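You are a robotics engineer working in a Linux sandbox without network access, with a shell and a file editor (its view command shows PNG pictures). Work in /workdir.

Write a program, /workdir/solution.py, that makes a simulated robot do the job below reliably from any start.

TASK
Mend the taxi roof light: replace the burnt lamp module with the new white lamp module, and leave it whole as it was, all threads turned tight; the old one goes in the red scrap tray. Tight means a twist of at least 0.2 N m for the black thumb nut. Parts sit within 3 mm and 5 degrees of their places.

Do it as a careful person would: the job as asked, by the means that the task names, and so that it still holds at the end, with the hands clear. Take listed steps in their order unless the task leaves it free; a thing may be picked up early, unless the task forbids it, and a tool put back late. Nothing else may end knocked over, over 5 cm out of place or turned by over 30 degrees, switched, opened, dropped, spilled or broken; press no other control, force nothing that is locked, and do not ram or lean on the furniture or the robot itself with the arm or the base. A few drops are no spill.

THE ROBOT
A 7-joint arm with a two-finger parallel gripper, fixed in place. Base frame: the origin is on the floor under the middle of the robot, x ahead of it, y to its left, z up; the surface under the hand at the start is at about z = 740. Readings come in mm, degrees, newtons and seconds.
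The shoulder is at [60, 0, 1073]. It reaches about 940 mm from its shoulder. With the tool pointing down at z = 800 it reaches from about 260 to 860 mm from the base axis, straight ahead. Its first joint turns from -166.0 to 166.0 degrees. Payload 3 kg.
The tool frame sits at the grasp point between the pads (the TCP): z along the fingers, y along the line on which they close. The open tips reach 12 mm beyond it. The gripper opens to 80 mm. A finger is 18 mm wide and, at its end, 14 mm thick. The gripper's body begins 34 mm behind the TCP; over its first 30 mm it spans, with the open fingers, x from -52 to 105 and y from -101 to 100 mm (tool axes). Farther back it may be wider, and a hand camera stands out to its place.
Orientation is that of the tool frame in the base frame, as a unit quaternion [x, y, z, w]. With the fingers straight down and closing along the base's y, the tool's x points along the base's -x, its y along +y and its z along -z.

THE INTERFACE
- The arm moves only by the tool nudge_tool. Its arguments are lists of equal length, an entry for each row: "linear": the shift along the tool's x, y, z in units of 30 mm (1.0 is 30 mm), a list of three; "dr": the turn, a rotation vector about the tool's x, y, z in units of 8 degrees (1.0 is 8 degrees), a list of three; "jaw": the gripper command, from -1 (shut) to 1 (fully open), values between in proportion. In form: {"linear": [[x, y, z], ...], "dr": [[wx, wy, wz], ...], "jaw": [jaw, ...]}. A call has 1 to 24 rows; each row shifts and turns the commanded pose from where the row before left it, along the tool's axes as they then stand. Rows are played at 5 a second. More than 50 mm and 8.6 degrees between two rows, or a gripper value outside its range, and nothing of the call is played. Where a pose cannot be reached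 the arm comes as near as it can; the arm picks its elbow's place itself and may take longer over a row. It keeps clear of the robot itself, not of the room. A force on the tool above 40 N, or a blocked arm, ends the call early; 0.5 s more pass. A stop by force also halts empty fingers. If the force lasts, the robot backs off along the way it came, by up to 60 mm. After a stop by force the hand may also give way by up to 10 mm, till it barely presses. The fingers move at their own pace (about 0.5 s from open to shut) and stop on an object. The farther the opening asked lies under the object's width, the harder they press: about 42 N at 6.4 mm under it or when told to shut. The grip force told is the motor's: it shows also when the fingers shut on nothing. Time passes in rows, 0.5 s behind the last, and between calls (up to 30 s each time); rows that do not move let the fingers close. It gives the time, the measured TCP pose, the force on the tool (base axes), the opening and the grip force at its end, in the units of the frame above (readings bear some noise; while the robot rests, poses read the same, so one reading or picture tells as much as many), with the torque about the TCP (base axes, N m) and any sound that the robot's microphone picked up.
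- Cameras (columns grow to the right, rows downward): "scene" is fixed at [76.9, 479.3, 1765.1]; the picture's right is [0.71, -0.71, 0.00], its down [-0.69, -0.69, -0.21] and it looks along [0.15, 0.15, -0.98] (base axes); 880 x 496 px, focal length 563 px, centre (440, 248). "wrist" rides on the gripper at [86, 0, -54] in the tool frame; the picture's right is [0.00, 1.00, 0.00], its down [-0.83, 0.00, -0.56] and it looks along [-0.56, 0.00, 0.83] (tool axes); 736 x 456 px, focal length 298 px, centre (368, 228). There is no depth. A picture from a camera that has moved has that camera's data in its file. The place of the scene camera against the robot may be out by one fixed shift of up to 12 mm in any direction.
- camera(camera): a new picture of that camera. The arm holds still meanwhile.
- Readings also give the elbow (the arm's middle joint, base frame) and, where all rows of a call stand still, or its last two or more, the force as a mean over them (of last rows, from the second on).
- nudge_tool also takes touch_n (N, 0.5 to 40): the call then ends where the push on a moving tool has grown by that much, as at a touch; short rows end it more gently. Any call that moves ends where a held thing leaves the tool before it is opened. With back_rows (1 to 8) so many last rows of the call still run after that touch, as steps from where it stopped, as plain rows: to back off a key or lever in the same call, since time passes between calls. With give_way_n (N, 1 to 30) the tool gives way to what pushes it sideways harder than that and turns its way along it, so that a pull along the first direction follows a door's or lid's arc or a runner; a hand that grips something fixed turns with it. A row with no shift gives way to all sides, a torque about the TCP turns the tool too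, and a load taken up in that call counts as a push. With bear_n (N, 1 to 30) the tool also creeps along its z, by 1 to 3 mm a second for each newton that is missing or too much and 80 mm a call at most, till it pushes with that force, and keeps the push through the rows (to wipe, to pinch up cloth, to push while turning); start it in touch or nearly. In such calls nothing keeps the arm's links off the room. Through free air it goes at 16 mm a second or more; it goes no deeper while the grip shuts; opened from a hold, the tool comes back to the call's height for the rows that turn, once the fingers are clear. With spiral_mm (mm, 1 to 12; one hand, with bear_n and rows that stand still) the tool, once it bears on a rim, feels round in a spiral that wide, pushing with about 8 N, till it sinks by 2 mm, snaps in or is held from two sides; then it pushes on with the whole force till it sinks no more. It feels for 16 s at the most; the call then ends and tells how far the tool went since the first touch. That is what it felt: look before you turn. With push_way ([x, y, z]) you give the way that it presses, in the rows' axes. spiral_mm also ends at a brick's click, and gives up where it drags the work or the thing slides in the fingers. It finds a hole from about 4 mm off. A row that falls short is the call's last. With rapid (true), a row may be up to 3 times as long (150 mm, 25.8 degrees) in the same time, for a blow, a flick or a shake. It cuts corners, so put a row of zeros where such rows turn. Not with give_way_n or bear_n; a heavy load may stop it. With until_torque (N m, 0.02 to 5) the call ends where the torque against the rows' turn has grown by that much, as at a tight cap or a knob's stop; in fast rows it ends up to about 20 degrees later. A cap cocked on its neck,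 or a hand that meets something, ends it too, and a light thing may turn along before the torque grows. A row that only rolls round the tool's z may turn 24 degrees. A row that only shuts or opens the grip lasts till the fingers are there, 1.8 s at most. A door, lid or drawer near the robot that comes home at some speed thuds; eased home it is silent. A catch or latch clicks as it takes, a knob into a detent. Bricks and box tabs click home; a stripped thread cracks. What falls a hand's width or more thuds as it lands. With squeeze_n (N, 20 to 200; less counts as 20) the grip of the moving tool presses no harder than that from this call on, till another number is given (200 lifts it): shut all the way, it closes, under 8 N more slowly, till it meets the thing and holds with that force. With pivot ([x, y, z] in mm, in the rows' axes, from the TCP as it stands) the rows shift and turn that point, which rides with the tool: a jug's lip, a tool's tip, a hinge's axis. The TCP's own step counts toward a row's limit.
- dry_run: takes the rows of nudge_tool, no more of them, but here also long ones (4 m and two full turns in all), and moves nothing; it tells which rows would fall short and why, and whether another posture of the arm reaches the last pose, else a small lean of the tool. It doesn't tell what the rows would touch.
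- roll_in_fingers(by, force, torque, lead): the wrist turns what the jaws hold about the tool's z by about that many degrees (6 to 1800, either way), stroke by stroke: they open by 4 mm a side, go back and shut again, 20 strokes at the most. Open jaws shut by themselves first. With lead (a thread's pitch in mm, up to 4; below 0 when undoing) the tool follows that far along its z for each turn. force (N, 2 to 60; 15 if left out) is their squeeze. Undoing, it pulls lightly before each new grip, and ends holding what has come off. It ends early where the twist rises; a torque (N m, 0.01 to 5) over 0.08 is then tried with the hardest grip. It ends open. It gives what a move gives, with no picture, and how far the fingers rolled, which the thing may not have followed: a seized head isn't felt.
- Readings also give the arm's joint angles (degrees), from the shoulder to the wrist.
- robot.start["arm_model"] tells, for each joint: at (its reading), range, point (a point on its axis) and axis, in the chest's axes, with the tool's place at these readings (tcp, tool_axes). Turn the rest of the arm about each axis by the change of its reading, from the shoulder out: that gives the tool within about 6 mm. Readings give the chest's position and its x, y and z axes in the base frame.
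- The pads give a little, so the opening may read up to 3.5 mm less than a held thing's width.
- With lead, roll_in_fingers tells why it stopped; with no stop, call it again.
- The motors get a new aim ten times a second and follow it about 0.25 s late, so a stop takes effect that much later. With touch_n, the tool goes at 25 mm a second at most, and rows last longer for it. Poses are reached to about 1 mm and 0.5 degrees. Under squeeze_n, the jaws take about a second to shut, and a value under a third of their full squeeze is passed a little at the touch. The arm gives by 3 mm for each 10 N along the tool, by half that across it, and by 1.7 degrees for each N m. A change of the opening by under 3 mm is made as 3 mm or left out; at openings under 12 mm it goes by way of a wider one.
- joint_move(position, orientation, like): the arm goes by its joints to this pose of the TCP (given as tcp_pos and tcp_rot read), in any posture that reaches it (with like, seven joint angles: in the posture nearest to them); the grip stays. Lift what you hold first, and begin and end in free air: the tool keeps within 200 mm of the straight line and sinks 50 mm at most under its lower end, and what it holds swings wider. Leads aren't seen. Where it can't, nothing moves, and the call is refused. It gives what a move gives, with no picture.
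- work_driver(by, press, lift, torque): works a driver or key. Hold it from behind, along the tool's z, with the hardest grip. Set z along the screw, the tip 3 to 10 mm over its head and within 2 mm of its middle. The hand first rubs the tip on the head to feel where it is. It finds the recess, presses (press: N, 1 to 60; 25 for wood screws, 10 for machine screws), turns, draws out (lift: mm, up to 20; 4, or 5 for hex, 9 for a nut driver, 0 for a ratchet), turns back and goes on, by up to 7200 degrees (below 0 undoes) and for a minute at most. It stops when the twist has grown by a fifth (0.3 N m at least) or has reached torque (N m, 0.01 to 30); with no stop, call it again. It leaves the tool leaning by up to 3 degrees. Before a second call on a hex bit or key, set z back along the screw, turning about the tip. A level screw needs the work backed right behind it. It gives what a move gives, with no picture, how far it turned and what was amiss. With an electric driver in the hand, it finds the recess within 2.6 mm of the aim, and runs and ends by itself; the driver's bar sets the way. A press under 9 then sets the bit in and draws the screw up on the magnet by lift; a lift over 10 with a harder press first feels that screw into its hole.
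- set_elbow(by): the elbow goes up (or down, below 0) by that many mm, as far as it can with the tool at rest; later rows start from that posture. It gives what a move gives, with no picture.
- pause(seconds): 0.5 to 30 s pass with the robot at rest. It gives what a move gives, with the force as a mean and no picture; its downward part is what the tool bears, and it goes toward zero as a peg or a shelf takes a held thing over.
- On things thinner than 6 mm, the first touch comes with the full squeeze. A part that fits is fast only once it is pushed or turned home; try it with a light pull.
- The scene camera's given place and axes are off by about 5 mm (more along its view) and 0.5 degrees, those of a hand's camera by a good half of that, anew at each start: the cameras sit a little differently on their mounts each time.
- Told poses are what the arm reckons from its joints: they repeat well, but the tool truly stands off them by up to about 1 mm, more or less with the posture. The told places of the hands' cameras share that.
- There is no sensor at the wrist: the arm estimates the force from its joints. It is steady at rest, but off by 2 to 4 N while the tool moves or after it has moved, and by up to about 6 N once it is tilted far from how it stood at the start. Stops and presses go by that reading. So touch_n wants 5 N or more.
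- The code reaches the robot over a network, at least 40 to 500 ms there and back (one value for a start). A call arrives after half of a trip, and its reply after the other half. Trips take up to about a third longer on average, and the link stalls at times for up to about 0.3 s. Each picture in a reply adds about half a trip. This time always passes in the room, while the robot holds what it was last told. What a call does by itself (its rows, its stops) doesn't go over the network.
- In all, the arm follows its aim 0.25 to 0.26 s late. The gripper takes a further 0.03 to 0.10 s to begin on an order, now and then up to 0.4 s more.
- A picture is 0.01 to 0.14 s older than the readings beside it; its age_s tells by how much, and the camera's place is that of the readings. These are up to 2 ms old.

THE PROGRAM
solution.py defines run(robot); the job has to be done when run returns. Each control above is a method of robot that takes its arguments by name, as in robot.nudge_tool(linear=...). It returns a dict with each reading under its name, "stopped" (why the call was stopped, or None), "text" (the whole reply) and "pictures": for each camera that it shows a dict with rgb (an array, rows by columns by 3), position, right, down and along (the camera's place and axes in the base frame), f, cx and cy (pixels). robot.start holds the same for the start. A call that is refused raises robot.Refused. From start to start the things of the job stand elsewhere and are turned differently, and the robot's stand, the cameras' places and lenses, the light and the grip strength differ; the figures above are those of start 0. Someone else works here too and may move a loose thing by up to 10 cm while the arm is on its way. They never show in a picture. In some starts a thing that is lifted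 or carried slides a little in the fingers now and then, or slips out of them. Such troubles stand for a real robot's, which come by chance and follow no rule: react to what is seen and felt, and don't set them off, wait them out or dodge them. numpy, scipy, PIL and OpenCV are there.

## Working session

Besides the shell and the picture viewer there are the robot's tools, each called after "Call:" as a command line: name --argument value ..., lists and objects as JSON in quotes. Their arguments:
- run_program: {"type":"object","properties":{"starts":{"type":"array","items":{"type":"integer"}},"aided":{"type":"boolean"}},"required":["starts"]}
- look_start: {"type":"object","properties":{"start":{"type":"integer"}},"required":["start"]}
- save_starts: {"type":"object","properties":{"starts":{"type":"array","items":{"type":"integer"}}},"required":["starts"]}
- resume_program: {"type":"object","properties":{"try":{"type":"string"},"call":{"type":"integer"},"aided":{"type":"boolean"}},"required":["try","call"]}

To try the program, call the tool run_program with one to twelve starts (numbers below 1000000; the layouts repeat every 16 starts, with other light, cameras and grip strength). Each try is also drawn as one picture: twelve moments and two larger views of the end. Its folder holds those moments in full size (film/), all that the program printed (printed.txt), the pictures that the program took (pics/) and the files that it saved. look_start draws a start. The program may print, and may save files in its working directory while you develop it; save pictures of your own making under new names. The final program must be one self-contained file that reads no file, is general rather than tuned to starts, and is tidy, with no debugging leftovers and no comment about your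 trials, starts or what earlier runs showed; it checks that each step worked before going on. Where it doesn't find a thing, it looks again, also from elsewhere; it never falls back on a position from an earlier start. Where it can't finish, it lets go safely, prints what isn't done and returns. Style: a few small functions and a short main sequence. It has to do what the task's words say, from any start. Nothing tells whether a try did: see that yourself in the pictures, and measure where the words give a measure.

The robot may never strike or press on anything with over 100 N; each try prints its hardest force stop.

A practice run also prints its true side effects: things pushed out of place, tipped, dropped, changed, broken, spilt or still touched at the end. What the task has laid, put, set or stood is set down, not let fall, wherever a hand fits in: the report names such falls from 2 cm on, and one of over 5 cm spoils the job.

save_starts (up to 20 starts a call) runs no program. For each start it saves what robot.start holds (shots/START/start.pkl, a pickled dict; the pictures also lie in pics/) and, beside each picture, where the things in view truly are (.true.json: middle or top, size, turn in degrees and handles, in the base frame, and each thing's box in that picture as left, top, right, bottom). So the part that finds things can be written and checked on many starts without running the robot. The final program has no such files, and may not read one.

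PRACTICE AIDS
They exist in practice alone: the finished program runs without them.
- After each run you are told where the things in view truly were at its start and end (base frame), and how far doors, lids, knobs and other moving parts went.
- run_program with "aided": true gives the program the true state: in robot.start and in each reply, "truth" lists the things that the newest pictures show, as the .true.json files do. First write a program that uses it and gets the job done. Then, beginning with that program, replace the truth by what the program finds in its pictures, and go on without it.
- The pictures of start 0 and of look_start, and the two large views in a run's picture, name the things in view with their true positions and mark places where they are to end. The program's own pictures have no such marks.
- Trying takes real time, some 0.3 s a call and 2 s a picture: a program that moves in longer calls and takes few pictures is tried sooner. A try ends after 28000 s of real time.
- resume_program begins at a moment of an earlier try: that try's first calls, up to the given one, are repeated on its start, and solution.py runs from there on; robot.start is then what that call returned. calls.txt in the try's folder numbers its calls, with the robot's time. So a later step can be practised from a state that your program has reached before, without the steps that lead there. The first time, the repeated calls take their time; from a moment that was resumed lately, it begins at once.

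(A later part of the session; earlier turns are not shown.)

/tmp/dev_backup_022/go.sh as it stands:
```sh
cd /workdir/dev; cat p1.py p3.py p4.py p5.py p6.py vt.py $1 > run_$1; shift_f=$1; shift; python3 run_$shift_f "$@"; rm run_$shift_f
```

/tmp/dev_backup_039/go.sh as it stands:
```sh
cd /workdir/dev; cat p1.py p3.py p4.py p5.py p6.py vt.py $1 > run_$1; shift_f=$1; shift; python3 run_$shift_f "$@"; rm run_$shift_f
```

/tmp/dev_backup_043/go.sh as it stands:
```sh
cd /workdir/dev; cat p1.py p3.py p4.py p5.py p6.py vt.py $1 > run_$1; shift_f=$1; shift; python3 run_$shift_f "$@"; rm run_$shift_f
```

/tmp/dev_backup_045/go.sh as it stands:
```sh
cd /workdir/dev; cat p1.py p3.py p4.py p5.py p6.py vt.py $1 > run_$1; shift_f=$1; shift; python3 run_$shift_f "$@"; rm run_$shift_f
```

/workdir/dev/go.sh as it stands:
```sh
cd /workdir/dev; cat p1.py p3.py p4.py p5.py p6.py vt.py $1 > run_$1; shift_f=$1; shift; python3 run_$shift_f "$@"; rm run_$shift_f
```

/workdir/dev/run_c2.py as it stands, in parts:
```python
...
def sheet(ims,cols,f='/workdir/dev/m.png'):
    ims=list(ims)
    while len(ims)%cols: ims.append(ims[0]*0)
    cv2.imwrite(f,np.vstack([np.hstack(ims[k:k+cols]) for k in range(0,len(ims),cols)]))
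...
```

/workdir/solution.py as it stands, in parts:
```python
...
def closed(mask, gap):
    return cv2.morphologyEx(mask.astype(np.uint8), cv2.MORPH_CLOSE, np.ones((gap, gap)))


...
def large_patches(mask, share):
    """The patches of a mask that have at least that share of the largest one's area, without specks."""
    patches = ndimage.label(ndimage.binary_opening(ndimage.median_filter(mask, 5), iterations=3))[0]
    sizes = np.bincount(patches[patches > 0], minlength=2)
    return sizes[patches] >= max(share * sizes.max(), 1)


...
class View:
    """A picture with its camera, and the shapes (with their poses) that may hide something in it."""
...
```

```bash
cd /workdir/dev; cat > c2.py <<'E'
ims=[]
def load(f):
    j=json.load(open(f[:-3]+'json')); j['rgb']=np.array(Image.open(f).convert('RGB')); return View(j,np.eye(4),{}),j['rgb'][:,:,::-1]
def crop(im,pts,pad,text):
    c=(pts.min(0)+pts.max(0))/2; h=np.ptp(pts,axis=0).max()/2+pad; s=120/h
    o=cv2.warpAffine(im,np.array([[s,0,120-s*c[0]],[0,s,120-s*c[1]]]),(240,240),flags=cv2.INTER_CUBIC); cv2.putText(o,text,(3,16),0,.55,(0,255,0),2); return o
for s in range(436,448):
    F=sorted(glob.glob(f'/workdir/runs/061_start{s}/pics/*_wrist.png'),key=lambda f:int(f.split('/')[-1].split('_')[0]))
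    for f in F[::-1]:
        v,im=load(f)
        if not 935<v.camera[2,3]<955: continue
        dark=ndimage.binary_fill_holes(closed(v.colours['dark'],3)); lab,n=ndimage.label(dark&ndimage.binary_fill_holes(v.colours['white']))
        big=[k for k in range(1,n+1) if (lab==k).sum()>450 and (v.colours['yellow']&(lab==k)).sum()>10]
        if len(big)==3: ims.append(crop(im,np.argwhere(np.isin(lab,big))[:,::-1],30,f'{s} open {os.path.basename(f)[:3]}')); break
    else: ims.append(np.zeros((240,240,3),np.uint8))
    v,im=load(F[-1].replace(os.path.basename(F[-1]),f"{int(os.path.basename(F[-1]).split('_')[0])+1:03d}_scene.png"))
    ims.append(crop(im,np.argwhere(large_patches(closed(v.colours['yellow'],9)>0,1))[:,::-1],22,f'{s} end'))
sheet(ims,6)
E
sh go.sh c2.py; md5sum ../solution.py
```

```text
458050c090cbdce8e8c34174daefbb75  ../solution.py
```

View /workdir/dev/m.png

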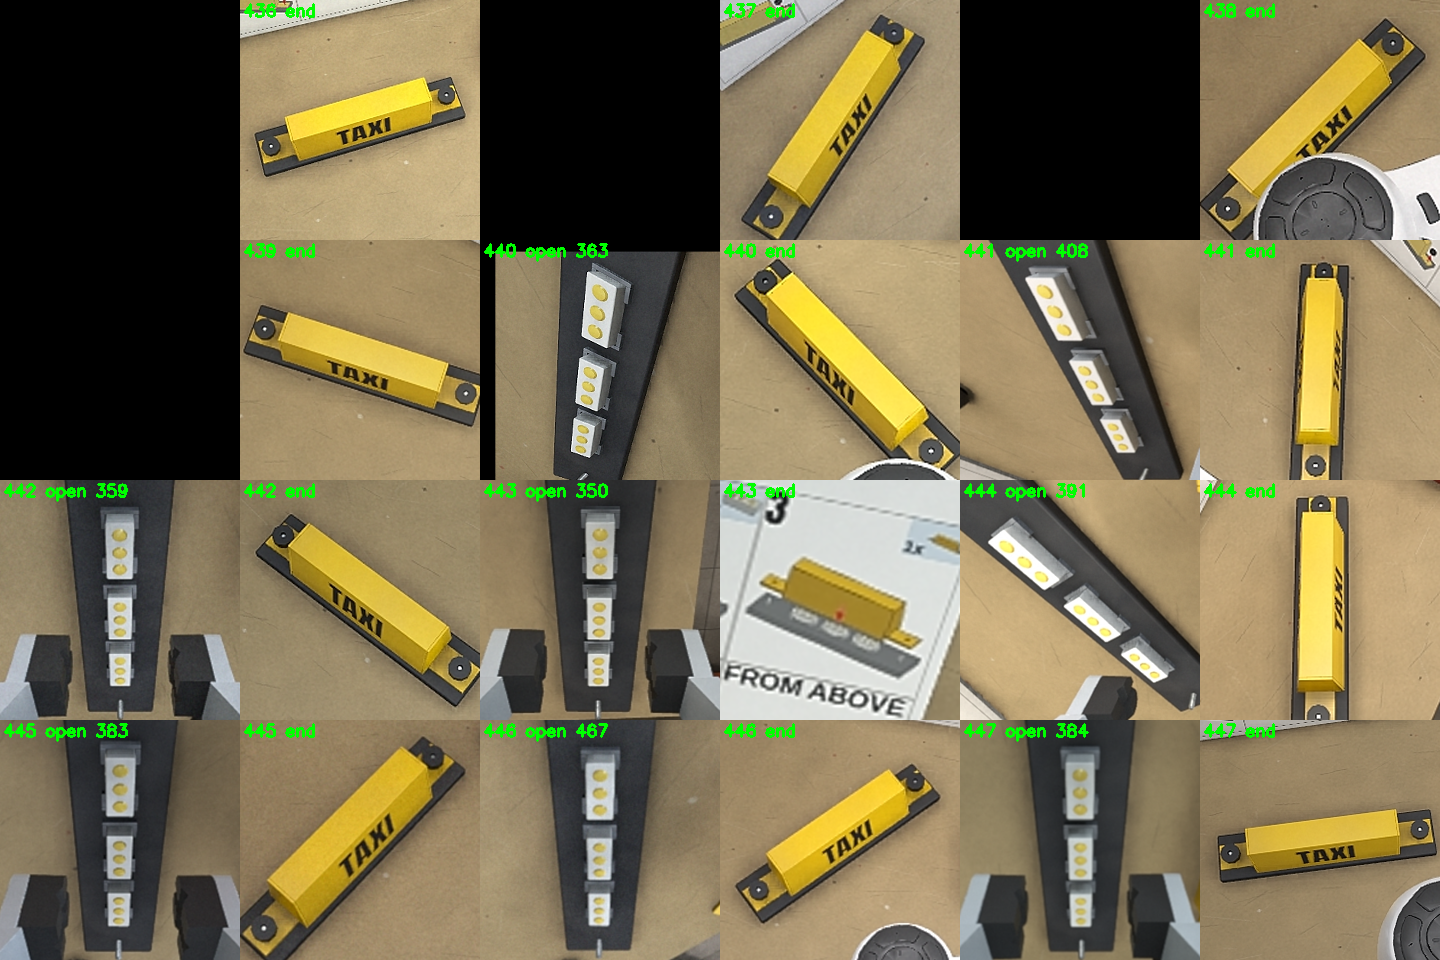

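View /workdir/runs/061_start436/film.png

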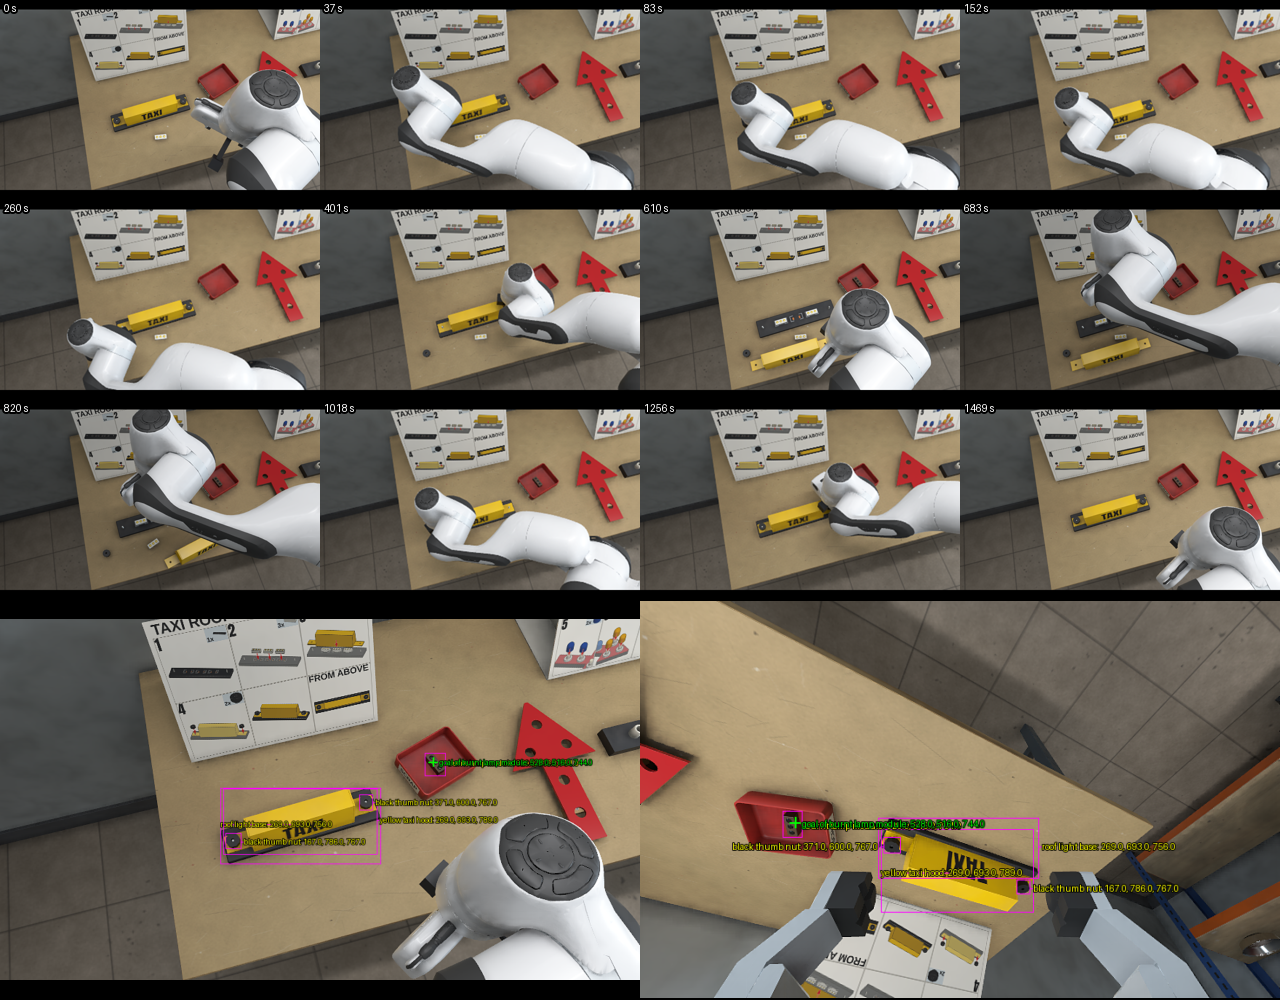

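```bash
cd /workdir/dev; cat > c3.py <<'E'
ims=[]
for s in range(436,440):
    F=sorted(glob.glob(f'/workdir/runs/061_start{s}/pics/*_wrist.png'),key=lambda f:int(f.split('/')[-1].split('_')[0]))
    N=[int(os.path.basename(f).split('_')[0]) for f in F]
    g=[i for i in range(len(N)-1) if N[i+1]-N[i]>55 and N[i]>300][0]     # the first nut is being turned down
    for f in F[g-12:g-8]:
        im=cv2.resize(cv2.imread(f),(368,228),interpolation=cv2.INTER_AREA); cv2.putText(im,f'{s} {os.path.basename(f)[:3]}',(3,16),0,.55,(0,255,0),2); ims.append(im)
f=sorted(glob.glob('/workdir/runs/061_start443/pics/*_wrist.png'))[-1]; ims.append(cv2.imread(f)[150:378,184:552].copy())
sheet(ims,4)
E
sh go.sh c3.py
```

```text
(no output)
```

View /workdir/dev/m.png

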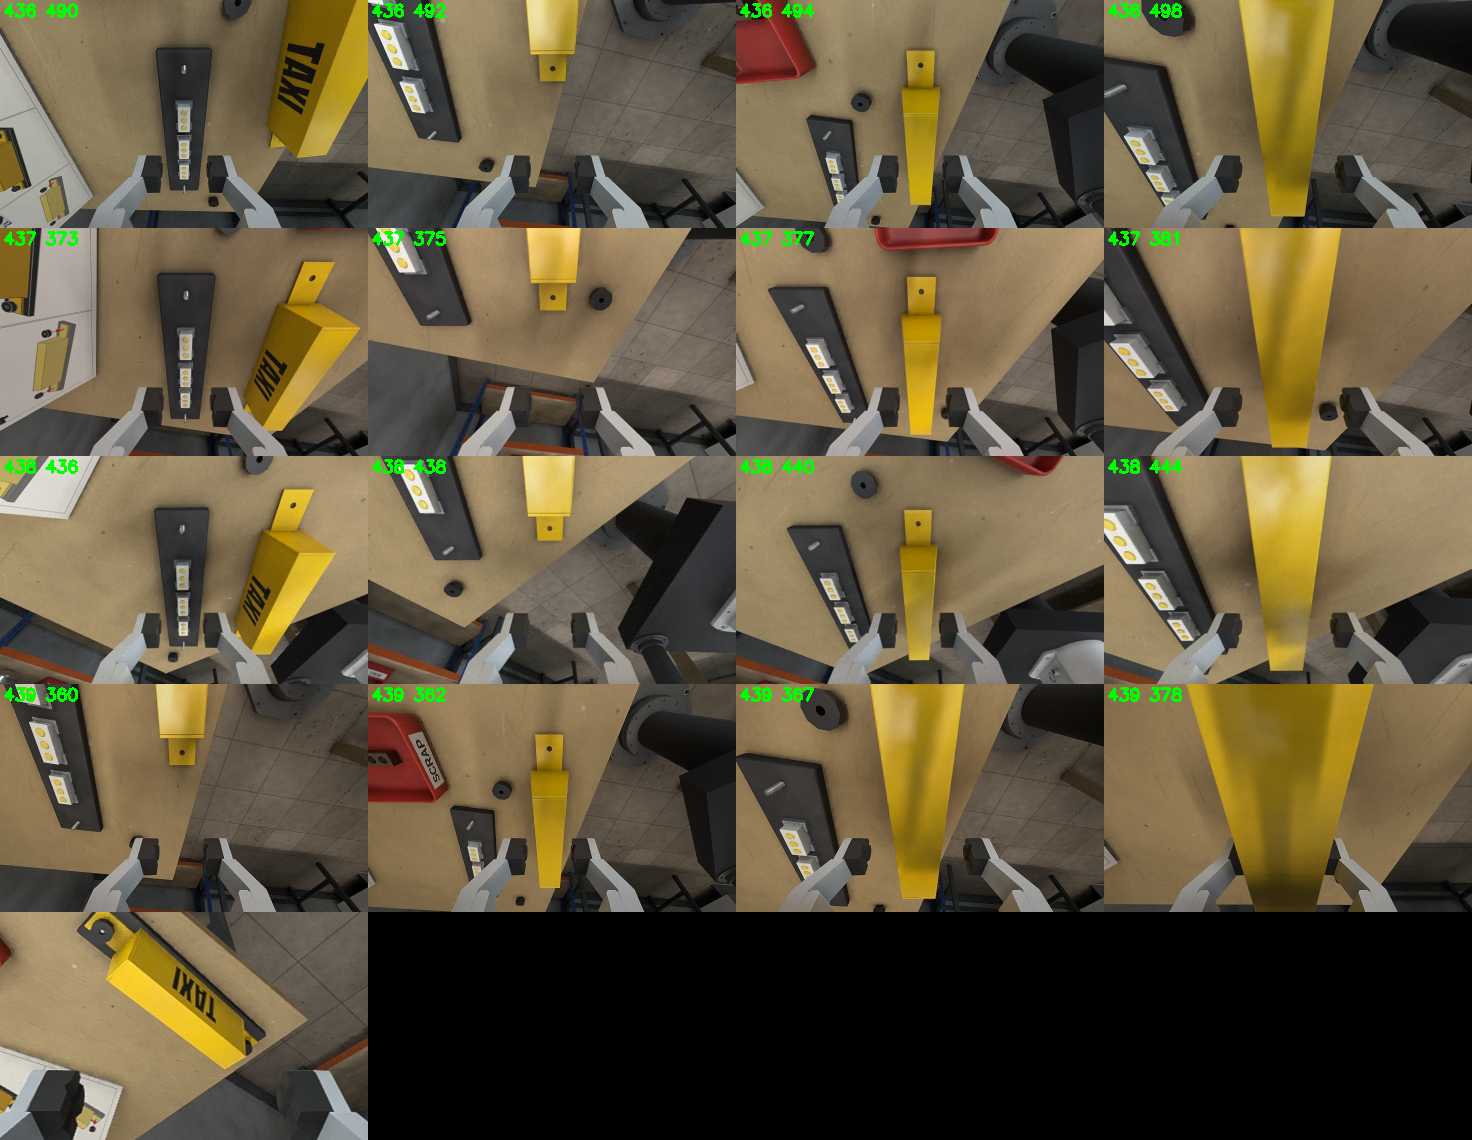

